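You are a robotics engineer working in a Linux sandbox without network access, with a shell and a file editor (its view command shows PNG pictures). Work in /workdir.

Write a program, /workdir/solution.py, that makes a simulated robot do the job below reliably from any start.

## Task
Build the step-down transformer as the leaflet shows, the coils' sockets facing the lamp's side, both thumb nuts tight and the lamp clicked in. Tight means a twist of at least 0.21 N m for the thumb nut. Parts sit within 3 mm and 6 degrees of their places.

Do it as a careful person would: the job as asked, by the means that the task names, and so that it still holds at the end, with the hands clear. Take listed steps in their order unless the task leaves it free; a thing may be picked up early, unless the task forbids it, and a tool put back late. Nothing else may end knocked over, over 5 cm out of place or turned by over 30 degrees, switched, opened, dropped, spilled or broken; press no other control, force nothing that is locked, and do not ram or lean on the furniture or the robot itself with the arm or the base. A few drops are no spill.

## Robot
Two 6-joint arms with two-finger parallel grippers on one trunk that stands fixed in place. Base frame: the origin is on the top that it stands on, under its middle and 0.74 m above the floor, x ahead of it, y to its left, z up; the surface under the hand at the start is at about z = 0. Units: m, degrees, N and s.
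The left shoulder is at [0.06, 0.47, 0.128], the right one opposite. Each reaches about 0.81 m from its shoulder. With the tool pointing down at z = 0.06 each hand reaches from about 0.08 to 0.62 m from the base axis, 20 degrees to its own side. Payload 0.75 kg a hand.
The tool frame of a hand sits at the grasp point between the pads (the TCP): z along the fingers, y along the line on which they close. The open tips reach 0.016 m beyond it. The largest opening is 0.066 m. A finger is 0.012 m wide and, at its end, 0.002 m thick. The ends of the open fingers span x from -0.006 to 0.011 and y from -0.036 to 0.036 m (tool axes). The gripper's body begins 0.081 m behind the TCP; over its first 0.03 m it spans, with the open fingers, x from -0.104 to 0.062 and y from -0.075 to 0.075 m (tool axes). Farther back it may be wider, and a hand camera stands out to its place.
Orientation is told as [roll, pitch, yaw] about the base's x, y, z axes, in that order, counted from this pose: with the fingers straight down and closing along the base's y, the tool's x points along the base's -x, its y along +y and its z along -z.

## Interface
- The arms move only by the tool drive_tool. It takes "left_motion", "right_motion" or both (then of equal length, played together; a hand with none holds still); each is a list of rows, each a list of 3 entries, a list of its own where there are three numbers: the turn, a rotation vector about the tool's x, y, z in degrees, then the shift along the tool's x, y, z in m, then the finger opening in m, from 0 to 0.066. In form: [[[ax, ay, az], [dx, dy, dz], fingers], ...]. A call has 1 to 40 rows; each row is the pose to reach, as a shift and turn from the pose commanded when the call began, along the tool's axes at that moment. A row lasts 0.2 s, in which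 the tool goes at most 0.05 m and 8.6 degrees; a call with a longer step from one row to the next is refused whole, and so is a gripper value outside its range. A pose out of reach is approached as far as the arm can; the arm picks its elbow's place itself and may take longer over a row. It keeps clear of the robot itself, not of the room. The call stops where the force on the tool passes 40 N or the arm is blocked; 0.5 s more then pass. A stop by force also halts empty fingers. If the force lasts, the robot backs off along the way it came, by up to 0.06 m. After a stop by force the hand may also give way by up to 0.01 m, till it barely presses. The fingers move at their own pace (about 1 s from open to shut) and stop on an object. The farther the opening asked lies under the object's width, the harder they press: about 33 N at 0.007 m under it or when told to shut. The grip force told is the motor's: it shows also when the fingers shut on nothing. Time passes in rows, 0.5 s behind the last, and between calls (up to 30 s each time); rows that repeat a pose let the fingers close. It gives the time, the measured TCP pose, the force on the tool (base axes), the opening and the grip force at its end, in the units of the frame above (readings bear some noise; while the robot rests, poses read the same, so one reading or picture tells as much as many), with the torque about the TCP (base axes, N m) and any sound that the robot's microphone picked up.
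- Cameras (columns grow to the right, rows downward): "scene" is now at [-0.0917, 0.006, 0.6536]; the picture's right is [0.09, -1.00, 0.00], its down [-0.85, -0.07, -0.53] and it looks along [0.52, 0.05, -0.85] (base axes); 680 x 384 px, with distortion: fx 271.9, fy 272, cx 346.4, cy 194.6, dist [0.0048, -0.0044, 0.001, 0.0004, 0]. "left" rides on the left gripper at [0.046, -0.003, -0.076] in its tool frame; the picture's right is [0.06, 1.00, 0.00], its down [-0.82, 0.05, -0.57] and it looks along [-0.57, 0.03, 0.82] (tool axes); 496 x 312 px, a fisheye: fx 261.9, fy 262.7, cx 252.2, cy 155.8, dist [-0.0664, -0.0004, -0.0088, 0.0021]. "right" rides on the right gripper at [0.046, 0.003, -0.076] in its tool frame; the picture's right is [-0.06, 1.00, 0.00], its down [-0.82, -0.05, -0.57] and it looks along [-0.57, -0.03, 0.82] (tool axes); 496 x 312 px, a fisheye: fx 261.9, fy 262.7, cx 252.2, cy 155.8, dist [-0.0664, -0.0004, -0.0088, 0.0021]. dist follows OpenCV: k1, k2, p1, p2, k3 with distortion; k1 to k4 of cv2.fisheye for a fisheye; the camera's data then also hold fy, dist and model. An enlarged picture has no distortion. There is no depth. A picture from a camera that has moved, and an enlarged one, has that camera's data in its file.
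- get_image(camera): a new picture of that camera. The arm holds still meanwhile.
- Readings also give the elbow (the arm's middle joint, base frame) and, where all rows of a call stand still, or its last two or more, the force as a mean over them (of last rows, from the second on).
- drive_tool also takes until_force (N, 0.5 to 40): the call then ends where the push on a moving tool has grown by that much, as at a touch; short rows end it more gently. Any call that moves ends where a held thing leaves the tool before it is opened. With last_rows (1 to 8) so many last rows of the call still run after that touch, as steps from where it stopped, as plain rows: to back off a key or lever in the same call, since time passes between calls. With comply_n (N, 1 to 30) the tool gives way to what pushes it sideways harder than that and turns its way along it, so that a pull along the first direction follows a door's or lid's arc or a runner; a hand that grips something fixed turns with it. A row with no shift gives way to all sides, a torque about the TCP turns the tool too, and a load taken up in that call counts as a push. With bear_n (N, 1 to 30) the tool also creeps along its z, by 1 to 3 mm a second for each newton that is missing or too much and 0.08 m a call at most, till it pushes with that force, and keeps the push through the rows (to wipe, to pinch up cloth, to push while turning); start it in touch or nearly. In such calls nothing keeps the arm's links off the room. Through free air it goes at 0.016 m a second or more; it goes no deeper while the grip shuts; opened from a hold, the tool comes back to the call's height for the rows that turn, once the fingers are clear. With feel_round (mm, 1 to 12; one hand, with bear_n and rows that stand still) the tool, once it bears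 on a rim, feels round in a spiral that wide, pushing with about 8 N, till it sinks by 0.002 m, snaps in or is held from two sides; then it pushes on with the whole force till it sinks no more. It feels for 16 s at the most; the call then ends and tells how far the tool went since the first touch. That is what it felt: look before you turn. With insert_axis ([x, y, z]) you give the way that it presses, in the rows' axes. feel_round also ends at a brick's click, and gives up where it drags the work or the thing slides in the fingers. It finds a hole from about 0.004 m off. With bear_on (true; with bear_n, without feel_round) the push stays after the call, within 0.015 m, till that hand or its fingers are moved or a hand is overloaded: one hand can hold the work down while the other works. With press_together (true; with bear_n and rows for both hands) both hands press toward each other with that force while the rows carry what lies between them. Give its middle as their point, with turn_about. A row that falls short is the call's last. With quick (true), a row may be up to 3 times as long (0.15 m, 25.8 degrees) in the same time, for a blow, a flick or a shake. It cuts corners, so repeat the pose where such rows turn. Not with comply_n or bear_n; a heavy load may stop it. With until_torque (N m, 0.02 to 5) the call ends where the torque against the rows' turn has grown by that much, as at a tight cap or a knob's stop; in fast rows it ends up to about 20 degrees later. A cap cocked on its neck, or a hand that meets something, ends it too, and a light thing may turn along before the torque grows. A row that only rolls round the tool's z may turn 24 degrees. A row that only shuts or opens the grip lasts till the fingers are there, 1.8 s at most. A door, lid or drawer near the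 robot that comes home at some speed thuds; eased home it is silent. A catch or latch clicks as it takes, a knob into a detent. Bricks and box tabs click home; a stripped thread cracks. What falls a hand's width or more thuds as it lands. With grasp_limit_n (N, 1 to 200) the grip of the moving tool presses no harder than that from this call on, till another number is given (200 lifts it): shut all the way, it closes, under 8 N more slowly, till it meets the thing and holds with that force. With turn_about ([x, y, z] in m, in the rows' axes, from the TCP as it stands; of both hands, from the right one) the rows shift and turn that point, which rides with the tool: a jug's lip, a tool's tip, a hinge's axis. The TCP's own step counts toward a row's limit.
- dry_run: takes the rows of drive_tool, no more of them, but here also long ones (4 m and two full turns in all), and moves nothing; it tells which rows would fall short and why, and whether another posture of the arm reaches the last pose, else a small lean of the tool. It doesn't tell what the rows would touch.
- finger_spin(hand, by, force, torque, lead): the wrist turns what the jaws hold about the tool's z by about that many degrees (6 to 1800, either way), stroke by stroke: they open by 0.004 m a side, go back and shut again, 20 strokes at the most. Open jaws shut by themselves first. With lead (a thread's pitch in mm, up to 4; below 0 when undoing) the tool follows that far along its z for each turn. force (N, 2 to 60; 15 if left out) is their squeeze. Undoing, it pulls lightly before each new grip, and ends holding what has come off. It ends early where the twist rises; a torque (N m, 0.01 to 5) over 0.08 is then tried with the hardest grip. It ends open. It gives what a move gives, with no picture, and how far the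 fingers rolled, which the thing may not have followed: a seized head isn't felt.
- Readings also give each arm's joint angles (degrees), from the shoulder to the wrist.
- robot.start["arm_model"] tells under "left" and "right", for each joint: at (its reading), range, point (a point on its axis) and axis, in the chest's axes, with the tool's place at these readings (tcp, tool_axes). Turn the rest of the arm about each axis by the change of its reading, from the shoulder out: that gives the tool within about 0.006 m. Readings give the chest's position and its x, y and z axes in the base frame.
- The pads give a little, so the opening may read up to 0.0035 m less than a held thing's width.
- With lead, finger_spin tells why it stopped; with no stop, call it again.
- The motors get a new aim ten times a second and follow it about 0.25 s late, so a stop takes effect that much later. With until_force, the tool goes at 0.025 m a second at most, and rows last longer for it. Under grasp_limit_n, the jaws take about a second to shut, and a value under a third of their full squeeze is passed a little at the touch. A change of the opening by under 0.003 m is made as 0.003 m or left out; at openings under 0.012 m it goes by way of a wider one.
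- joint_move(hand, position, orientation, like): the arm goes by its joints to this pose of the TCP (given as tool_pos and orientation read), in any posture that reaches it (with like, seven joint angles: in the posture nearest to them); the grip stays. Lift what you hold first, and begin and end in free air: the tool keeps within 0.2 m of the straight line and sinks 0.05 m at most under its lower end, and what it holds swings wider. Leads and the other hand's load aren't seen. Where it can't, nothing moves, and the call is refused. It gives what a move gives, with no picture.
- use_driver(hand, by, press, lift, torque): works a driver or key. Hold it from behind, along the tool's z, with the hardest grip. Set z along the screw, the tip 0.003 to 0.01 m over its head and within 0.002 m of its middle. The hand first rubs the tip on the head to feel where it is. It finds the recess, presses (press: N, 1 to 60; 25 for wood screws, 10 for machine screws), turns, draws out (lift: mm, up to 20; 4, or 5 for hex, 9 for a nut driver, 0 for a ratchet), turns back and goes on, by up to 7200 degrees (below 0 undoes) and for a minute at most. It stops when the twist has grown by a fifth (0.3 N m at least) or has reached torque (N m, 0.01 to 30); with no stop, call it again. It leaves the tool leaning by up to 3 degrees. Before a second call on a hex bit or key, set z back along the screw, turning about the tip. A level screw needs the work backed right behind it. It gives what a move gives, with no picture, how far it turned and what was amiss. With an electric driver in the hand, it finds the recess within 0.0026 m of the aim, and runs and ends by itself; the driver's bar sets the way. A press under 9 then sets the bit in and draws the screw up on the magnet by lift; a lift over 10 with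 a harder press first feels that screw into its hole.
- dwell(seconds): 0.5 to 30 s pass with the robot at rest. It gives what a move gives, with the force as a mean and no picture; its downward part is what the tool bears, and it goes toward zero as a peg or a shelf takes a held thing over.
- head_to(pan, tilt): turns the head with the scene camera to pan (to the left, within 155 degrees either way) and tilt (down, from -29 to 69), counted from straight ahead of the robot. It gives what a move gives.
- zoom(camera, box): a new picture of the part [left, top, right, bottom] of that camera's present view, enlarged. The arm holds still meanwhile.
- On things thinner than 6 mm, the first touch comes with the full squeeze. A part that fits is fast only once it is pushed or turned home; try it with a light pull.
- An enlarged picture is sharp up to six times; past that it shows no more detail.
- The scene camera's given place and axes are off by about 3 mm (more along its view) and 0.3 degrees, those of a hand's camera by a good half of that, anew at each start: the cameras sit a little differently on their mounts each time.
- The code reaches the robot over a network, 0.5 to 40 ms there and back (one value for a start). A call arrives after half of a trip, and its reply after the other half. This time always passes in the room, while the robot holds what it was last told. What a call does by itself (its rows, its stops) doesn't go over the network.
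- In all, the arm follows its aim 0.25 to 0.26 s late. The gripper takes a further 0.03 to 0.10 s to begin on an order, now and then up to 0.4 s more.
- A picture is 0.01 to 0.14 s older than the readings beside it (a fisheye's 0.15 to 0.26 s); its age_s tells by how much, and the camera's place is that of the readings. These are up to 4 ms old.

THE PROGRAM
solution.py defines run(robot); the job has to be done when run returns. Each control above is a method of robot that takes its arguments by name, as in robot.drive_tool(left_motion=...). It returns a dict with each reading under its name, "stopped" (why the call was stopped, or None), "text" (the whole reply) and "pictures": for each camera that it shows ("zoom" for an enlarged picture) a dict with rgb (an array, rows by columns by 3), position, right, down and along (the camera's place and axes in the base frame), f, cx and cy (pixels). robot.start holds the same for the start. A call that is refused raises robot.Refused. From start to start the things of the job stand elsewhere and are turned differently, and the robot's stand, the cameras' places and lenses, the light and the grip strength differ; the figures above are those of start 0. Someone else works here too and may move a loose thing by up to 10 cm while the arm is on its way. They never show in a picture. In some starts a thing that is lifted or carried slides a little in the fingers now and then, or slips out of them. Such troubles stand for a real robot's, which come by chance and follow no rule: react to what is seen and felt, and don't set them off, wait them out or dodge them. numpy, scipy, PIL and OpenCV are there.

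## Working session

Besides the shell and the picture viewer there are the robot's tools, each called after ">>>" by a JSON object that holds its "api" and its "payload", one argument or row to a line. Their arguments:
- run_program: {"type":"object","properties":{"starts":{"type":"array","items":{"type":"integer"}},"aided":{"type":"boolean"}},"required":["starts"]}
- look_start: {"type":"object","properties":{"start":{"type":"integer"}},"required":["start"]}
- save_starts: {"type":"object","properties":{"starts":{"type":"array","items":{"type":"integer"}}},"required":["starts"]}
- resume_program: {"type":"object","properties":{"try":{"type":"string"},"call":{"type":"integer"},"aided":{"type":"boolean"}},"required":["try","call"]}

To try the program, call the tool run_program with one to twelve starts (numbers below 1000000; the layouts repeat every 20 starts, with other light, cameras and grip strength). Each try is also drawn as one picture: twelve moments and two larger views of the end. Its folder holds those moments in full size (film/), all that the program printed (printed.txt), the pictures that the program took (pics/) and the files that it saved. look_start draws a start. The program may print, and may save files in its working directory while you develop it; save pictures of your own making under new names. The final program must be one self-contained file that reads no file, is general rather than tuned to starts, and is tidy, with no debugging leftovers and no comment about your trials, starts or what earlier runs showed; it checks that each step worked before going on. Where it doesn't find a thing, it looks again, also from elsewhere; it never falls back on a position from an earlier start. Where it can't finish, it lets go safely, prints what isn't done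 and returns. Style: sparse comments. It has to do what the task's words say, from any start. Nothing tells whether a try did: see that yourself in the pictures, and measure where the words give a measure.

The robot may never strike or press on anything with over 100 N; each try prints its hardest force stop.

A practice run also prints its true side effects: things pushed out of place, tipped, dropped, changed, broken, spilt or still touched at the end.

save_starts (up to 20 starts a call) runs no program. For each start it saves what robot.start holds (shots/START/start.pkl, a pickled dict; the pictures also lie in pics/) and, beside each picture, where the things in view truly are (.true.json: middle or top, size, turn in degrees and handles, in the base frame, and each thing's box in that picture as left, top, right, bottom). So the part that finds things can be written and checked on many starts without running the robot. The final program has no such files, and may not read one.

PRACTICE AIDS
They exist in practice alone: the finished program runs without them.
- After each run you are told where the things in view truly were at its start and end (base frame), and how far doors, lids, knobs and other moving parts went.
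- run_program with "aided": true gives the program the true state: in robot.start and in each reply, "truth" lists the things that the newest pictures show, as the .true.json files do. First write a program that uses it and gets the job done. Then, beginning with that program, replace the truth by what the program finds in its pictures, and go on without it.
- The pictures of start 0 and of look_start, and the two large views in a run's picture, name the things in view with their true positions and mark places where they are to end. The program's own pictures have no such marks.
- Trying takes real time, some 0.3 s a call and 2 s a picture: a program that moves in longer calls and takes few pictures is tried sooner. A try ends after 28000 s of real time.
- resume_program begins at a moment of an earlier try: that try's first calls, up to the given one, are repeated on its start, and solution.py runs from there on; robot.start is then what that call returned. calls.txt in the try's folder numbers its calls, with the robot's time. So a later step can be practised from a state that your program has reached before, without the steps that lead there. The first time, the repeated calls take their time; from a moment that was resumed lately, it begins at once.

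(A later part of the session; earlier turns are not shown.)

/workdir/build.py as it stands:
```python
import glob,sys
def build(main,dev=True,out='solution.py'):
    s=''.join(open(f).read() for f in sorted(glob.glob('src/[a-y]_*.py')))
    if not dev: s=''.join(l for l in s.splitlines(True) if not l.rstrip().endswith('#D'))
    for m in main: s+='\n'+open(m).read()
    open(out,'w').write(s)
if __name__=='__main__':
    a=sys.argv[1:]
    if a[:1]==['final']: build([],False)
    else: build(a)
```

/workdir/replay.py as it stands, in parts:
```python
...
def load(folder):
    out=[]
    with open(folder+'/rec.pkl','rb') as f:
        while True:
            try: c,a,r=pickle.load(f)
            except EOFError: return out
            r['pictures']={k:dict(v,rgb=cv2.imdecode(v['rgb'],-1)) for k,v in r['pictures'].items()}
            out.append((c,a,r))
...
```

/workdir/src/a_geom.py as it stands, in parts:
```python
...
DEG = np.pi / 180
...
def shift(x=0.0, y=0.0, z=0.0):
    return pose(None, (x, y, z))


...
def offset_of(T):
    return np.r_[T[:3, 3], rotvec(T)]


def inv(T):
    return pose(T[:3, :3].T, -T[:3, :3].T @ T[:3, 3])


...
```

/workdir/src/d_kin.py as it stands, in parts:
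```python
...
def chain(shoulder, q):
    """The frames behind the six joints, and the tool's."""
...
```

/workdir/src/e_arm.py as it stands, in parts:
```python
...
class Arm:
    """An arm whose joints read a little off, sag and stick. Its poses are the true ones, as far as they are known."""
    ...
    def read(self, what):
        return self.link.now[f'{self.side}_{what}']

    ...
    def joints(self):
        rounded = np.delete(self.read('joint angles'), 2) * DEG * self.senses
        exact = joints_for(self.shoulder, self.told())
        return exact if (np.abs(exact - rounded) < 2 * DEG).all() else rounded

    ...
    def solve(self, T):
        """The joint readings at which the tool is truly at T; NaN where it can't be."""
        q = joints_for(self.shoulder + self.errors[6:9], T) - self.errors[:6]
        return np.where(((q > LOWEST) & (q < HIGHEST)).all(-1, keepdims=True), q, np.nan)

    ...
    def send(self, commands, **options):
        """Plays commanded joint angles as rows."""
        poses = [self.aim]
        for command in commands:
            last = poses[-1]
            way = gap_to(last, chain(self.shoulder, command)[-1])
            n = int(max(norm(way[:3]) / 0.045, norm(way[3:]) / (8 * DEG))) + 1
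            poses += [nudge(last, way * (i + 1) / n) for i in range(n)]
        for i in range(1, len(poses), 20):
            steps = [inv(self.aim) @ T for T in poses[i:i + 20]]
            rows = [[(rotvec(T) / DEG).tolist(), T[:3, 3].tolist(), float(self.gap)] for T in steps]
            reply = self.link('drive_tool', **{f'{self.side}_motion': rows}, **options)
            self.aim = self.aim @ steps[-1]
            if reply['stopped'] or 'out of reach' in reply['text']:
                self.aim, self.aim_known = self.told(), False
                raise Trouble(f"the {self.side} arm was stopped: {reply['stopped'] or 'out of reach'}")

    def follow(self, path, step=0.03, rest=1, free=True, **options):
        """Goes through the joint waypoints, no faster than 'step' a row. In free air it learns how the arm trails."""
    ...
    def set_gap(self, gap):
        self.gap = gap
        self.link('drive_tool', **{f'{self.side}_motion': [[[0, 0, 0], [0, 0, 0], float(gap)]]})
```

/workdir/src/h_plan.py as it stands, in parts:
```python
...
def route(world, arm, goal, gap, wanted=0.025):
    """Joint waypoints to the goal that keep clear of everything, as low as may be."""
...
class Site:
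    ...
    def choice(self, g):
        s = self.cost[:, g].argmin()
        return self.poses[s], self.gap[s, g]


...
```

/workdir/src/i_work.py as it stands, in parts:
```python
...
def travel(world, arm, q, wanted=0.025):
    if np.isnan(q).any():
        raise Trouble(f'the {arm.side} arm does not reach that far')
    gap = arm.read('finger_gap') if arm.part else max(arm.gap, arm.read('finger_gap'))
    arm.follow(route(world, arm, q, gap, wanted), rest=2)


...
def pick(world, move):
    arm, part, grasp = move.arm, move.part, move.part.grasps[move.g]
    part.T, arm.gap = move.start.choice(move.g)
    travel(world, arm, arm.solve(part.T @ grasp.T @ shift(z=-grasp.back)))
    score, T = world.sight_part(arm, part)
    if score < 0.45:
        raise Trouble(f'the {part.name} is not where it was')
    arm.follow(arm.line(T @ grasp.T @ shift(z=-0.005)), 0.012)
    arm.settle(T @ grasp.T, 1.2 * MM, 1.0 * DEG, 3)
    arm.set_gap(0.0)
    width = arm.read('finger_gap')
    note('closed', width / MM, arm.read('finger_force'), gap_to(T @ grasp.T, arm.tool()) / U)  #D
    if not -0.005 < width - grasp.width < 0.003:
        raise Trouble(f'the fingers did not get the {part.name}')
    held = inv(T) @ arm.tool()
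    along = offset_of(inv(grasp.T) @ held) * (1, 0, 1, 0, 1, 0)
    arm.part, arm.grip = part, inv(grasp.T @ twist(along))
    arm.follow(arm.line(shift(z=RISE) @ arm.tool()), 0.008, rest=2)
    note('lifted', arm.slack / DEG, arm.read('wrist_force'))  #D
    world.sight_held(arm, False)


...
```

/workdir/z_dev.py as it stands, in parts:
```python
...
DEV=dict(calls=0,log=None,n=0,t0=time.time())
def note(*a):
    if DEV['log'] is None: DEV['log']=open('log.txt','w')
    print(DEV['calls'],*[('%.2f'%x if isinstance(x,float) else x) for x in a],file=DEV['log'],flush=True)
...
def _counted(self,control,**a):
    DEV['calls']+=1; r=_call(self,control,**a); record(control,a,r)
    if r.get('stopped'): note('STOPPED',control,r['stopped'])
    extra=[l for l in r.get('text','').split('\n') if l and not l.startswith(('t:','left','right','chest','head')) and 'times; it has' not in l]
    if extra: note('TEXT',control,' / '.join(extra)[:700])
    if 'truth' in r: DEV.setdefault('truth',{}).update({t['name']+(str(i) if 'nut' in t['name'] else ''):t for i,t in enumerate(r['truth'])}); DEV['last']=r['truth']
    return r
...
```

View /workdir/tmp/m.png

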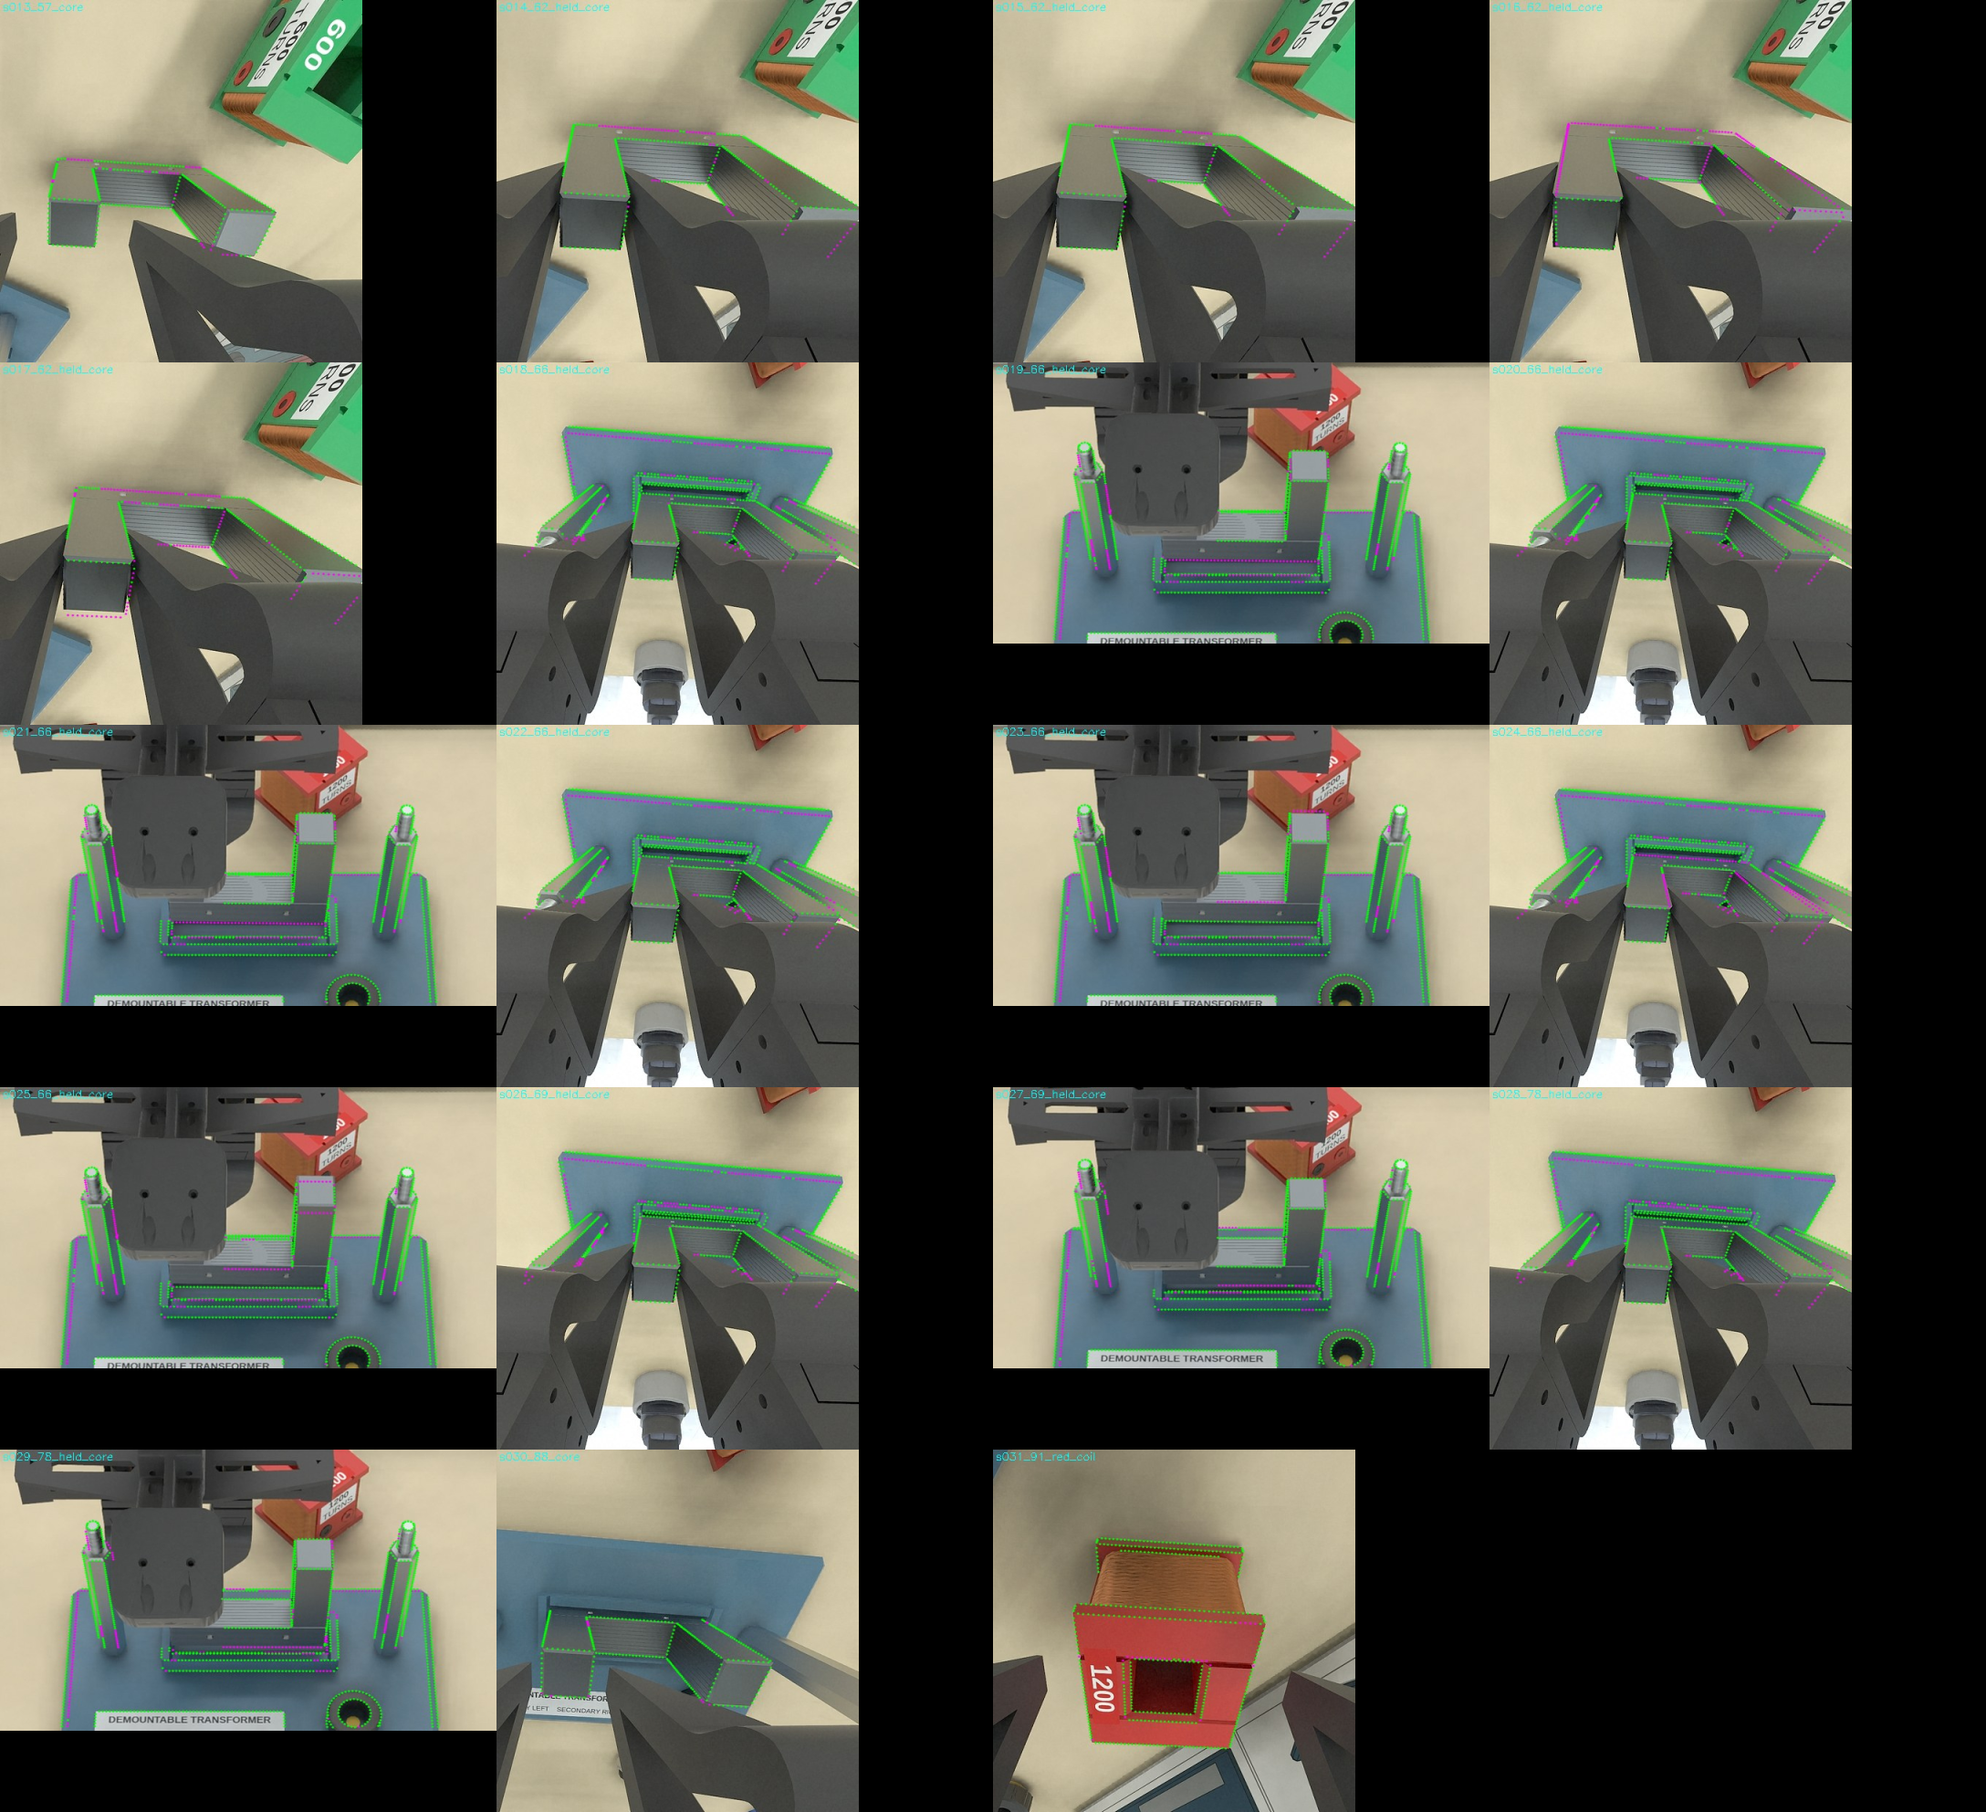

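```bash
cd /workdir && cat > showrec.py <<'E'
import sys,numpy as np
from replay import load
np.set_printoptions(precision=2,suppress=True,linewidth=200)
rec=load(sys.argv[1]); a,b=int(sys.argv[2]),int(sys.argv[3]); off=int(sys.argv[4]) if len(sys.argv)>4 else 0
for i in range(a-off,min(b+1-off,len(rec))):
    c,args,r=rec[i]; s=f'{i+off} {c} '
    for k,v in args.items():
        if k.endswith('motion'): side=k[:-7]; s+=f'{side} n={len(v)} last={np.array(v[-1][0])} {np.array(v[-1][1])*1000} {v[-1][2]} '
        else: s+=f'{k}={v} ' if c!='zoom' else ''
        if k=='hand': side=v
    if c in('drive_tool','finger_spin','joint_move'): s+=f"\n     t={r['t']} p={np.array(r[side+'_tool_pos'])*1000} o={r[side+'_orientation']} q={np.delete(r[side+'_joint angles'],2)} F={r[side+'_wrist_force']} M={r[side+'_wrist_torque']} gap={r[side+'_finger_gap']} {r['stopped']}"
    print(s)
E
python3 showrec.py runs/013_start5 85 96; tail -3 runs/013_start5/calls.txt
```

```text
85 drive_tool left n=3 last=[-0.    0.    0.28] [ 0.01 -0.21  7.96] 0.0 
     t=121.1 p=[308.7  34.4  78.2] o=[0.8, 0.0, -176.4] q=[  60.2   31.7   72.6    0.3   74.9 -116.3] F=[1.5, -2.6, 2.8] M=[0.48, 0.1, 0.0] gap=0.0197 None
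86 drive_tool left n=1 last=[0 0 0] [0 0 0] 0.028 
     t=122.0 p=[308.4  33.8  78.3] o=[1.0, -0.1, -176.4] q=[  60.2   31.7   72.7    0.5   74.8 -116.4] F=[0.2, -0.5, 0.1] M=[0.09, -0.03, 0.03] gap=0.0277 None
87 drive_tool left n=6 last=[-1.    0.55  0.2 ] [  1.39   2.12 -50.01] 0.028 
     t=123.8 p=[308.   33.2 115.2] o=[0.9, -0.1, -176.5] q=[  60.2   30.3   67.8    0.4   81.1 -116.4] F=[0.2, 0.5, -4.0] M=[-0.14, 0.02, -0.02] gap=0.0277 None
88 zoom 
89 drive_tool left n=20 last=[ -13.48   -3.85 -112.82] [91.26 63.11 -9.92] 0.066 
     t=128.9 p=[400.4 -25.9 139.7] o=[3.0, -13.4, -64.3] q=[55.9 46.  36.3 -1.  84.1 -8.2] F=[-8.8, 13.3, -2.8] M=[-0.09, 0.01, -0.1] gap=0.0656 None
90 drive_tool left n=7 last=[ -0.41  -2.57 -17.82] [ 4.07  6.44 54.29] 0.066 
     t=130.9 p=[413.7 -29.7  74.2] o=[-0.9, -15.2, -45.7] q=[55.2 47.4 46.6 -1.7 71.   9.7] F=[10.7, -15.2, 0.5] M=[0.12, -0.02, -0.1] gap=0.0656 None
91 zoom 
92 drive_tool left n=4 last=[ 0.29  0.26 -0.07] [ 0.97 -3.93 40.15] 0.066 
     t=132.4 p=[419.3 -37.6  47.9] o=[-1.1, -15.5, -45.5] q=[55.2 50.9 45.  -1.6 68.7  9.9] F=[-7.4, 12.9, -0.4] M=[0.14, 0.03, -0.07] gap=0.0656 None
93 drive_tool left n=1 last=[-0.32  0.79  0.14] [4.21 4.06 4.04] 0.066 
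     t=133.1 p=[418.6 -37.1  44.7] o=[-1.2, -15.4, -45.5] q=[55.2 50.9 45.6 -1.5 68.2  9.9] F=[2.5, -4.6, 1.7] M=[0.06, 0.05, -0.07] gap=0.0656 None
94 drive_tool left n=1 last=[ 0.12 -0.83 -0.04] [ -8.05  -0.52 -10.86] 0.066 
     t=133.8 p=[420.4 -38.8  55.9] o=[-1.2, -15.6, -45.4] q=[55.1 51.1 43.2 -1.5 70.3  9.8] F=[-9.7, 13.3, -1.0] M=[-0.05, -0.02, 0.04] gap=0.0656 None
95 zoom 
93 133.1 s drive_tool
94 133.8 s drive_tool
95 133.9 s zoom
```

```bash
cd /workdir && export OMP_NUM_THREADS=1 && sed -i "s/    DEV\['calls'\]+=1; r=_call(self,control,\*\*a); record(control,a,r)/    try: r=_call(self,control,**a)\n    except Trouble: note('REFUSED',control,a); raise\n    DEV['calls']+=1; record(control,a,r)/" z_dev.py && cat > tmp/dbg.py <<'E'
_send=Arm.send
def send(self,commands,**o):
    if DEV['calls']>88: note('SEND',commands[-1]/DEG,'slack',self.slack/DEG,'now',self.joints()/DEG, 'step',offset_of(inv(self.aim)@chain(self.shoulder,commands[0])[-1])/U)
    _send(self,commands,**o)
Arm.send=send
E
python3 replay.py runs/013_start5 e7.py tmp/dbg.py; sed -n '/CHECKPOINT red/,$p;/PLAN red/,$p' tmp/replay/log.txt | head -20 | cut -c1-220
```

```text
88 PLAN red coil True 0.60 left g47 at[-2.1  0.  43.7] y[0. 1. 0.] z[ 0.3  0.  -1. ] | c0.1 gap66 p[423.4 -41.2  -0. ] q[-55  51  45   1  68 -10] | c0.5 gap66 p[311.2  32.5  36. ] q[-57  24  88 -10  56  35] 24.10
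88 route 6 0.00 -0.38 13.35
91 part red coil 0.89 [-0.3 -0.7  0.7 -0.2 -0.2  0.1] [(array([422., -38.,  25.]), -49.0, 0)]
91 SEND [-55.1  49.9  44.3   1.3  68.3 -10.2] slack [ 0.1 -0.1 -0.3 -0.2  0.3  0. ] now [-55.2  47.3  46.7   1.7  70.9  -9.8] step [ 1.5 -3.1 19.7  0.   0.5  0.5]
92 settle [ 1.  -0.4 -5.4 -0.1 -0.   0.1]
92 SEND [-54.8  50.4  45.3   1.4  67.7  -9.9] slack [ 0.1 -0.2 -0.1 -0.2  0.1  0. ] now [-55.2  50.8  45.1   1.6  68.6  -9.9] step [ 4.2  4.1  4.  -0.3  0.8  0.1]
93 settle [ 1.7 -0.9 -2.2 -0.1 -0.2  0.1]
93 SEND [-54.8  50.7  44.1   1.4  67.5  -9.9] slack [ 0.1  0.1 -0.3 -0.2 -0.1  0. ] now [-55.2  50.8  45.8   1.5  68.1  -9.9] step [ -8.1  -0.5 -10.9   0.1  -1.   -0.1]
94 settle [ -0.    0.8 -13.4   0.   -0.   -0. ]
94 SEND [-55.   50.8  46.6   1.4  65.8  -9.9] slack [ 0.1  0.2  1.2 -0.2 -1.8  0. ] now [-55.1  51.   43.2   1.5  70.2  -9.9] step [ 65.1 -11.6 306.1  -0.    0.6   0.2]
95 settle [ -0.    0.8 -13.4   0.   -0.   -0. ]
96 closed 65.60 0.00 [ 0.  -0.8 13.4 -0.   0.   0. ]
96 Traceback (most recent call last):
  File "all.py", line 1599, in run
    pick(w,m)
    ~~~~^^^^^
  File "all.py", line 1472, in pick
    raise Trouble(f'the fingers did not get the {part.name}')
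Trouble: the fingers did not get the red coil
```

```bash
cd /workdir && cat > sub.py <<'E'
def sub(p,a,b):
    s=open(p).read(); assert s.count(a)==1,(p,a,s.count(a)); open(p,'w').write(s.replace(a,b))
E
python3 - <<'E'
from sub import sub
sub('src/e_arm.py',"            self.aim = self.aim @ steps[-1]\n","            self.aim = poses[i:i + 20][-1]\n")
sub('src/i_work.py',"""    part.T, arm.gap = move.start.choice(move.g)
    travel(world, arm, arm.solve(part.T @ grasp.T @ shift(z=-grasp.back)))
""","""    part.T, gap = move.start.choice(move.g)
    travel(world, arm, arm.solve(part.T @ grasp.T @ shift(z=-grasp.back)))
    arm.set_gap(gap)
""")
sub('src/i_work.py',"""    gap = arm.read('finger_gap') if arm.part else max(arm.gap, arm.read('finger_gap'))
    arm.follow(route(world, arm, q, gap, wanted), rest=2)""","""    arm.follow(route(world, arm, q, arm.read('finger_gap'), wanted), rest=2)""")
E
python3 build.py z_dev.py e7.py
```

```text
(no output)
```

>>> {"api": "run_program", "payload": {
  "starts": [5],
  "aided": true
}}

```text
start 5: the program ran to its end; ended at 302 s after 250 calls; force stops 0; side effects: none; picture: runs/014_start5/film.png
truly, at the start (base frame, m): horseshoe core middle [0.333, 0.218, 0.038], turned 27.0 degrees; red coil middle [0.422, -0.038, 0.025], turned -49.0 degrees; blue coil middle [0.116, -0.211, 0.025], turned -48.0 degrees; core yoke middle [0.334, -0.277, 0.01], turned 165.0 degrees; clamp bar middle [0.025, 0.181, 0.005], turned 35.0 degrees; thumb nut middle [0.438, -0.201, 0.009], turned -112.0 degrees; thumb nut middle [0.315, -0.2, 0.009], turned 138.0 degrees; plug-in lamp middle [0.184, -0.037, 0.014], turned -136.0 degrees; transformer foot middle [0.295, 0.0, 0.066], turned -90.0 degrees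; green coil middle [0.37, 0.3, 0.025], turned -82.0 degrees; leaflet middle [0.579, 0.013, 0.133], turned -90.0 degrees
truly, at the end (base frame, m): horseshoe core middle [0.31, 0.0, 0.054], turned -90.0 degrees; red coil middle [0.31, 0.035, 0.061], turned -90.0 degrees; blue coil middle [0.31, -0.035, 0.061], turned -90.0 degrees; core yoke middle [0.308, 0.001, 0.102], turned -90.0 degrees; clamp bar middle [0.311, -0.001, 0.117], turned 90.0 degrees; thumb nut middle [0.438, -0.201, 0.009], turned -112.0 degrees; thumb nut middle [0.315, -0.2, 0.009], turned 138.0 degrees; plug-in lamp middle [0.184, -0.037, 0.014], turned -136.0 degrees; green coil middle [0.37, 0.3, 0.025], turned -82.0 degrees
```

```bash
cd /workdir && sed -n '/CHECKPOINT core/,$p' runs/014_start5/log.txt | cut -c1-200 | grep -v "^[0-9]* route" | awk '!($2=="held" && $1==last){print} {last=($2=="held")?$1:-1}' | sed 's/\[(array(//; s/   */ /g'
```

```text
53 CHECKPOINT core t=85 real=67
53 PLAN core True 1.21 left g38 at[35. 0. 66.] y[-1. 0. 0.] z[ 0. 0. -1.] | c0.0 gap42 p[334.4 215.3 -0. ] q[-48 8 113 0 59 12] | c1.2 gap28 p[310.9 -2.5 16. ] q[-60 32 72 0 76 117] 
56 part core 0.53 [ 1.7 -0.1 -0.4 -0.2 -0.4 0.1] [333., 218., 38.]), 27.0, 0)]
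57 settle [ 0.2 -1. -4.7 -0.1 -0.1 -0.1]
58 settle [-0.9 0. -1.8 0.1 0.1 -0.1]
59 closed 19.70 33.20 [ 0.6 -0.6 0.9 -0.3 -0. -0.1]
60 lifted [-0.1 -0.2 -0.2 -0.1 -0.2 -0. ] [1.3, -0.9, -10.7]
61 held core [ 69.2 261.1 0. 0. 0. 0. 0. 0. ] grip [ 0. 0. 0.2 -0.1 -0.2 0. ] arm [-0. 0. -0. 0. -0. -0.] [330., 221., 52.]), 27.0, 1)]
65 held core [ 78. 186. 80.2 480.8 77.5 178.4 81.9 667.5] grip [0. 0. 0.1 0.3 0.1 0.1] arm [ 0.1 -0.5 0.1 -0.2 0.3 -0.1] [309., 1., 80.]), -90.0, 1)]
66 settle [ 0.6 -0.8 0.7 -0.5 -0.3 0. ]
68 held core [ 84.2 187. 77.9 494.4 79.8 161.1 81.9 691.5] grip [-0.1 -0.5 0. 0.1 0.2 -0. ] arm [ 0.1 -0.6 0.1 -0.2 0.3 -0.1] [309., 1., 70.]), -90.0, 1)]
68 settle [ 0.6 -0.7 0.7 -0.5 -0.4 0. ]
69 settle [ 0.1 -0.2 3.3 -0.3 -0.2 0. ]
70 settle [ 0.1 -0.3 0.6 -0.3 -0.2 0. ]
71 entered [ 1.1 -1.2 9.6 -0.4 -0.3 -0.1] [2.0, -4.4, 4.7]
72 settle [-0.2 0.2 -1.7 -0.1 0.1 0. ]
74 held core [ 79.3 186.5 76.8 489.5 72.7 162.9 78.8 672.3] grip [ 0.3 0.2 -0.7 0. 0.3 0.2] arm [-0. -0.4 -0.7 -0.1 0.4 -0.1] [310., 0., 72.]), -90.0, 0)]
74 settle [-0.5 -0.1 -1.8 -0. 0. 0.3]
75 settle [-0.8 0.4 0.4 0.3 0.1 0.1]
76 settle [-0.7 -0.1 0.9 0.2 0.1 0. ]
77 settle [ 0.5 -1.1 0.4 -0.3 0. 0. ]
78 settle [-0.6 1.4 -2.9 0.3 0.2 0. ]
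79 settle [ 0.2 0.5 -0.6 0.2 0. -0.1]
80 entered [ 0.3 -1. 10. -0.5 -0.2 0.3] [1.0, -1.7, 2.6]
81 settle [ 1.3 -1.7 -0.8 -0.5 -0.2 -0.2]
82 settle [-0.1 0.2 -1. 0.1 0.1 -0.3]
84 held core [ 71. 186.7 76.6 494.1 74.3 160.6 82.1 673.3] grip [-0. 0.2 -0.5 0. 0.5 0.1] arm [-0.5 0.1 -0. 0. 0.4 -0.1] [310., -1., 72.]), -89.0, 0)]
84 settle [ 0.4 0.3 -1.4 0. 0.3 -0. ]
85 settle [ 0.4 1.3 -1.3 0.3 0.3 -0. ]
86 settle [ 1.2 -0.4 -1.2 -0. -0.2 0.1]
87 settle [ 0.4 0.1 -1.1 0.1 -0. 0.1]
88 settle [ 0. 0.6 -1. 0.3 0.1 0.1]
89 settle [ 0. 0.6 -0.9 0.3 0.1 0.1]
90 settle [ 0.4 -1.8 1.4 -0.5 -0.2 0.2]
91 entered [ 0.8 -1. 9.9 -0.4 -0.1 0. ] [0.2, -0.8, 6.8]
92 settle [-0.4 -0.1 1.8 -0. -0.1 -0. ]
94 held core [ 83.3 185.2 76.1 491.3 74.6 160. 80.4 706. ] grip [-0.3 0.5 -0.4 0.1 -0. -0.3] arm [-0.1 -0.4 -0.4 -0.1 0.3 -0.1] [311., 0., 69.]), -90.0, 0)]
94 settle [-0.6 -0.1 2.2 0. -0.5 -0.2]
95 settle [-1. -1.1 0.8 -0.3 -0.4 -0.1]
96 settle [-2.4 0.4 1.3 0.1 0.3 0.1]
97 settle [ 1.2 -1. 1.1 -0.5 -0.3 0.2]
98 settle [ 0.8 0.2 0. -0.1 -0.1 0.2]
99 settle [-0.3 2.1 -1.5 0.6 0.3 0.2]
100 settle [-0.3 0.3 -1.2 0.2 0.2 0.2]
101 entered [-0.2 -1.9 10.4 -0.7 -0.2 -0.1] [-0.4, 0.2, 0.4]
102 seated [ 1.4 -0.3 7.3 -0.7 -0.5 0.1] [2.0, 0.1, 10.4]
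105 part core 0.25 [ 0.3 3.5 -1.4 0.5 -0.3 0. ] [310., 0., 54.]), -90.0, 0)]
105 RESULT core [ 1.6 3.2 5.9 -0.2 -0.7 0.1]
105 CHECKPOINT red coil t=136 real=111
105 PLAN red coil True 0.60 left g47 at[-2.1 0. 43.7] y[0. 1. 0.] z[ 0.3 0. -1. ] | c0.1 gap66 p[423.2 -41.2 -0. ] q[-55 51 45 1 68 -10] | c0.5 gap66 p[311.1 32.5 36. ] q[-57 24 88 -10 
109 part red coil 0.90 [-0.4 -0.9 0.5 -0.1 -0.2 0.1] [422., -38., 25.]), -49.0, 0)]
110 settle [ 1. -1.4 -5.3 -0. -0. 0.1]
111 settle [ 0.4 -0.5 -0.5 -0.2 -0. 0. ]
112 closed 49.50 32.40 [-0.2 0.3 0.5 0.2 0. -0. ]
113 lifted [ 0. -0. -0.7 -0. 0.1 -0.1] [0.3, -0.3, -6.0]
114 held red coil [ 88.9 273.2 0. 0. 0. 0. 0. 0. ] grip [ 0. 0.7 -0.3 0.1 -0. -0.1] arm [ 0. -0. -0. -0. 0. -0.] [420., -36., 39.]), -49.0, 1)]
117 held red coil [ 95. 171.9 85.1 201. 89.4 226.5 80. 485.3] grip [ 0.1 1. 0.1 -0. 0.1 -0.1] arm [1.2 0.2 0.3 0. 0.1 0. ] [312., 33., 138.]), -90.0, 0)]
118 settle [-1.7 0.5 -2.8 -0.1 0.1 -0.4]
119 settle [ 0.1 0. 0.5 0. -0.2 0.1]
121 held red coil [ 94. 171.9 82.3 214.5 89.6 226.6 76.1 537. ] grip [-0. 0.7 0.4 0.1 0. 0.1] arm [ 0.8 0.1 0.2 -0.1 -0.1 0.1] [309., 35., 120.]), -90.0, 0)]
121 settle [ 0.6 0.2 0.7 0.1 -0.2 0.2]
122 settle [ 0.4 -0.4 -0.8 -0.1 -0.1 0.4]
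123 settle [-1. 0.5 0.1 0.2 0.2 -0.2]
124 settle [-0.5 -0.7 0.5 -0.1 0.1 -0.2]
125 settle [-0.7 -0.4 0.3 -0. 0.2 0. ]
126 settle [ 0. 0.1 -0. 0.1 -0. -0. ]
127 entered [ 0.3 -0.5 53.2 -0.4 -0.2 -0.2] [1.1, -2.1, 8.0]
128 settle [ 0.5 -0.9 -1.5 -0.1 -0.1 -0. ]
130 held red coil [ 93.9 171.9 85.4 217.6 87.4 225.5 77.8 534.9] grip [-0. 0.3 0.2 -0. 0.1 -0. ] arm [ 1.1 0.3 -0.1 -0. 0. 0. ] [310., 36., 122.]), -90.0, 0)]
130 settle [ 0.2 -1.1 -1.3 -0.1 -0.1 -0.1]
131 settle [-0.5 -0.1 -0.3 0.1 0.3 -0.2]
132 entered [ 1. -0.4 53.4 -0.2 -0.3 -0. ] [-1.3, 2.8, 2.5]
133 settle [ 0.5 -0.2 -2.3 -0.1 -0.2 0.1]
134 settle [-0.4 0.7 -1.9 0.1 0.1 -0. ]
136 held red coil [ 94.9 171.9 86.6 210.4 87. 228.2 72.2 548.6] grip [-0.3 0.9 0.1 -0. 0. 0.1] arm [ 0.7 0.3 0.2 0. 0.1 -0.1] [310., 34., 123.]), -90.0, 0)]
136 settle [ 0. 0.8 -2.1 0.1 -0. 0.1]
137 settle [ 0. 0.8 -1.2 0.1 -0. 0.1]
138 settle [ 0.1 0.1 1.2 0.1 -0. -0. ]
139 settle [ 1. -0.9 -0.3 -0.2 -0.2 0.1]
140 settle [-0.7 1.4 -0.8 0.4 0.1 -0. ]
141 settle [ 0.6 -0.4 -0.4 -0.1 -0.2 0. ]
142 settle [ 0.3 -0.5 -0.4 -0.1 -0. 0.1]
143 entered [ 0.5 -0.7 53.3 -0.5 -0.3 0.2] [0.5, -2.1, 9.8]
144 settle [ 0.5 0.1 -1.9 0. -0.2 -0.2]
146 held red coil [ 94. 171.7 85.6 211.4 90.7 226.3 77.9 544.4] grip [-0.2 0.4 0.1 -0.1 0.3 0. ] arm [ 1. 0.2 -0.5 0. 0. 0.1] [310., 35., 122.]), -90.0, 0)]
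146 settle [ 0.1 0.3 -1.3 -0.3 -0.1 -0.3]
147 settle [-0.2 0.4 0.8 -0.1 0.1 -0.4]
148 settle [ 0.1 1.4 -0.7 0.4 0.2 0.5]
149 settle [-0.9 -0.1 -0.7 0.1 0.2 0.2]
150 settle [-0.7 -0.5 -0.5 -0. 0.1 -0. ]
151 settle [-0.5 -0.4 -0.5 -0. -0. -0.1]
152 settle [-0.8 0.1 -0.6 0.2 0.1 -0.1]
153 entered [ 0.6 -0.1 51.1 -0.3 -0.2 0.4] [1.0, -0.7, 2.0]
154 seated [ 0.8 0.5 -0.4 -0.2 -0.2 0.5] [0.6, -0.1, 4.5]
157 part red coil 0.83 [-1.2 -0.9 0.6 -1.1 0. -0.4] [310., 35., 61.]), -90.0, 1)]
157 RESULT red coil [-0.4 -0.4 0.2 -1.3 -0.2 0. ]
157 CHECKPOINT blue coil t=186 real=152
157 PLAN blue coil True 2.88 right g27 at[ 5.7 0. 41.7] y[0. 1. 0.] z[-0.7 0. -0.7] | c1.3 gap66 p[ 116.5 -213.2 -0. ] q[ 45 -2 147 60 54 43] | c1.6 gap66 p[310.8 -37.5 36. ] q[ 50 17 110 
162 part blue coil 0.89 [ 1.1 -0.3 -0.7 -0.1 -0. 0.1] [ 116., -211., 25.]), -48.0, 0)]
163 settle [-2.8 1.9 -2.9 0.3 0.2 0.2]
164 settle [-0. -0.1 -0.1 0.2 0.2 -0.1]
165 closed 49.60 33.00 [-0.4 0.1 -0.4 -0. -0.1 0.1]
166 lifted [-0.2 0.1 0. 0.3 0.3 0.1] [-0.4, 1.2, -7.7]
167 held blue coil [ 95. 301.1 0. 0. 0. 0. 0. 0. ] grip [ 0.3 0.2 -0.5 -0.1 -0.4 0. ] arm [ 0. 0. 0. 0. -0. -0.] [ 116., -213., 46.]), -47.0, 0)]
170 held blue coil [ 93.8 164.2 84.6 167. 94.1 259.6 76.9 398.5] grip [-0. -0.1 0.1 0.1 0.3 0.1] arm [ 0.1 -0. 0.2 0.1 -0. -0.2] [309., -36., 134.]), -90.0, 1)]
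171 settle [ 0.6 0.7 -0.7 0.1 -0.5 -0.2]
173 held blue coil [ 94.7 125.9 86.9 182. 92. 258.9 72.9 417.2] grip [-0.1 -0.1 0.2 0.2 0.1 0. ] arm [ 0.1 -0.1 0.1 -0. -0. -0.1] [309., -36., 122.]), -90.0, 0)]
173 settle [ 0.5 0.6 -0.6 0.1 -0.6 -0.2]
174 settle [-0.9 1.1 -0.1 0.2 -0.1 -0. ]
175 settle [-1.7 0.8 1.7 0. 0.2 0.4]
176 settle [-0.8 -0.4 -1.5 0. -0.1 -0.1]
177 settle [ 0.3 0.2 1.7 -0.1 0.1 0. ]
178 settle [ 0.4 0.7 1.5 0.4 -0.3 0.4]
179 settle [-0.2 -0.4 0.2 -0.1 -0.2 0.4]
180 entered [ 0.2 0.3 49.5 0. -0.2 0. ] [-0.3, -0.9, 1.4]
181 seated [ 0. 1. 0.2 0.2 -0.4 0.2] [-1.3, -0.4, 4.1]
184 part blue coil 0.75 [ 0.2 -1.3 -0.1 0.6 0.1 -0.1] [310., -35., 61.]), -90.0, 2)]
184 RESULT blue coil [ 0.2 -0.3 0.1 0.7 -0.2 0.1]
184 CHECKPOINT yoke t=220 real=179
184 PLAN yoke True 0.06 right g0 at[ 0. 0. 20.] y[ 0. -1. 0.] z[ 0. 0. -1.] | c0.0 gap42 p[ 334. -279.5 -0. ] q[ 36 10 121 -2 50 49] | c0.1 gap42 p[310.9 -2.5 92. ] q[ 63 39 53 -2 88 -
187 part yoke 0.87 [ 1.4 0.3 -0.2 0. -0. 0.1] [ 334., -277., 10.]), 165.0, 0)]
188 settle [-0.3 -0.3 -5.9 0.2 0.2 0. ]
189 settle [ 0.3 -0.6 -1.2 -0.1 -0.1 -0. ]
190 closed 19.60 32.60 [-0.6 0.4 0.2 0.2 0. 0. ]
191 lifted [-0. -0. 0.1 -0.1 -0.3 0.1] [2.1, 0.7, -6.1]
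192 held yoke [ 87. 163.9 0. 0. 0. 0. 0. 0. ] grip [-0.3 -0.2 0.3 0.1 0.3 0. ] arm [-0. 0. 0. 0. -0. 0.] [ 335., -277., 31.]), 165.0, 0)]
196 held yoke [ 91.9 110.8 87.5 265.5 73.5 107. 82.7 431.5] grip [ 0.9 0. -0.3 1.4 -0.6 0.1] arm [ 0.3 0.3 -0.1 -0.1 0.1 0. ] [309., -2., 116.]), -90.0, 0)]
197 settle [-1.5 0. -3. -0. 0.2 0.2]
198 settle [-0.2 -0.3 1.5 -0.1 -0.1 0.3]
200 held yoke [ 78.8 110.8 87.8 266.5 77.9 124.9 82.9 448.7] grip [ 0.2 0. 2.9 0.6 -0.1 0.1] arm [ 1.1 -0. 2.3 -0.3 -0.1 0. ] [310., 0., 105.]), -90.0, 1)]
200 settle [-1.2 0.6 2.6 0.1 0.7 0.3]
201 settle [ 0.2 -0.1 -0.5 -0.1 0.3 -0. ]
202 entered [-0.4 0.3 -1. 0.2 -0.2 -0. ] [-3.1, -7.4, 1.5]
203 seated [-0.3 0.3 -1. 0.2 -0.1 -0. ] [-2.5, -3.2, 2.3]
206 part yoke 0.68 [-1.8 0.3 0.9 -0.4 -0. 0.2] [308., 1., 102.]), -90.0, 0)]
206 RESULT yoke [-2.2 0.7 -0.1 -0.2 -0.1 0.2]
206 CHECKPOINT clamp bar t=246 real=200
206 second right g1 at[ 3.7 0. 18.8] y[ 0. -1. 0.] z[-0.3 0. -1. ] | c0.1 gap46 p[110. 150. 0.] q[86 53 46 -1 66 -7] | c0.1 gap46 p[310.9 -2.5 112. ] q[ 60 27 71 6 69 -35]
206 PLAN clamp bar False 3.02 left g0 at[ 0. 0. 17.5] y[ 0. -1. 0.] z[ 0. 0. -1.] | c0.0 gap46 p[ 26.5 179.4 -0. ] q[-97 3 131 0 46 45] | c0.0 gap46 p[110. 150. 0.] q[-82 8 125 0 47
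212 part clamp bar 0.88 [ 0.5 2.2 -2.8 0.1 -0.1 0.2] [ 25., 181., 5.]), 35.0, 0)]
213 settle [ 0.5 0. -5.3 0. 0.1 0.1]
214 settle [ 0.4 0.5 -0.4 0.3 0. -0.1]
215 closed 23.30 33.20 [ 0.1 0.1 -0.1 -0.1 -0.1 -0. ]
216 lifted [ 0.1 0.1 -0.1 0. 0.1 -0. ] [-0.4, 0.6, -6.4]
217 held clamp bar [ 88.1 188.8 0. 0. 0. 0. 0. 0. ] grip [ 0.1 -0.1 -0.6 0.1 0.1 0. ] arm [0. 0. 0. 0. 0. 0.] [ 24., 182., 26.]), 35.0, 0)]
219 held clamp bar [ 94.1 190.9 0. 0. 0. 0. 0. 0. ] grip [ 0.1 -0. 0.2 0.1 -0.1 0. ] arm [-0. 0. 0. -0. -0. -0.] [108., 151., 28.]), 90.0, 0)]
220 settle [-0.2 -0.8 -0.1 -0.2 0. 0.2]
223 PLAN clamp bar True 0.01 left g0 at[ 0. 0. 17.5] y[ 0. -1. 0.] z[ 0. 0. -1.] | c0.0 gap46 p[110. 150. 0.] q[-82 8 125 0 47 5] | c0.0 gap46 p[310.9 -2.5 112. ] q[-62 38 52 0 90 
226 part clamp bar 0.86 [ 0. 0.3 -1.6 0.1 -0. 0.1] [108., 150., 5.]), 90.0, 0)]
227 settle [-0.8 0.4 -6.9 0.4 0.2 -0. ]
228 settle [ 0.7 0.5 -0.2 -0. -0.2 -0.3]
229 closed 23.30 33.30 [-0.9 0.3 -0.6 0. 0.2 0.2]
230 lifted [ 0. 0.2 -0.1 -0.1 -0.1 0.2] [-0.2, 0.4, -6.1]
231 held clamp bar [ 94.6 190.5 0. 0. 0. 0. 0. 0. ] grip [ 0.2 -0.2 0.9 -0.1 -0.7 -0. ] arm [-0. -0. -0. -0. -0. -0.] [107., 153., 26.]), 90.0, 0)]
234 held clamp bar [ 97.4 160.7 85.2 183.6 86. 285. 83.5 324.2] grip [ 0.1 0.3 -0.8 1.6 0.5 0.1] arm [ 1.5 0.3 0.4 -0.1 0.2 0.1] [313., -2., 153.]), 90.0, 1)]
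235 settle [-0.2 0. -0.8 -0.4 -0.1 -0.1]
237 held clamp bar [ 97.1 158.3 85.1 181.9 77.5 286.8 84.7 328. ] grip [-0.8 -0.2 -0. -0.5 0.1 0.1] arm [ 1.2 0.1 0.8 -0. 0.3 -0. ] [310., 0., 142.]), 90.0, 2)]
237 settle [ 0.1 0.2 -1.2 -0.5 0.1 0. ]
238 settle [ 1.7 -0. 1.1 0.1 0. 0.1]
239 settle [ 1.4 -0.6 -1.5 0.1 0. 0.1]
240 settle [ 1.1 -0.3 -0.4 0.1 0. 0.1]
241 settle [ 0.9 -0.2 -0.5 0.1 0. 0.1]
242 settle [-0.1 0. -0.5 -0. -0.2 -0.1]
243 entered [ 0.7 -0.8 12. -0.1 0.2 0.1] [6.6, -12.1, 1.6]
244 seated [ 0.9 -1.3 0.6 -0.3 0.1 0. ] [5.8, -11.2, 5.4]
247 part clamp bar 0.94 [-1.4 1.1 -0.2 0.5 -0. -0. ] [311., -1., 117.]), 90.0, 0)]
247 RESULT clamp bar [-0.5 -0.2 0.4 0.2 0.1 -0. ]
250 CHECKPOINT END t=302 real=242
```

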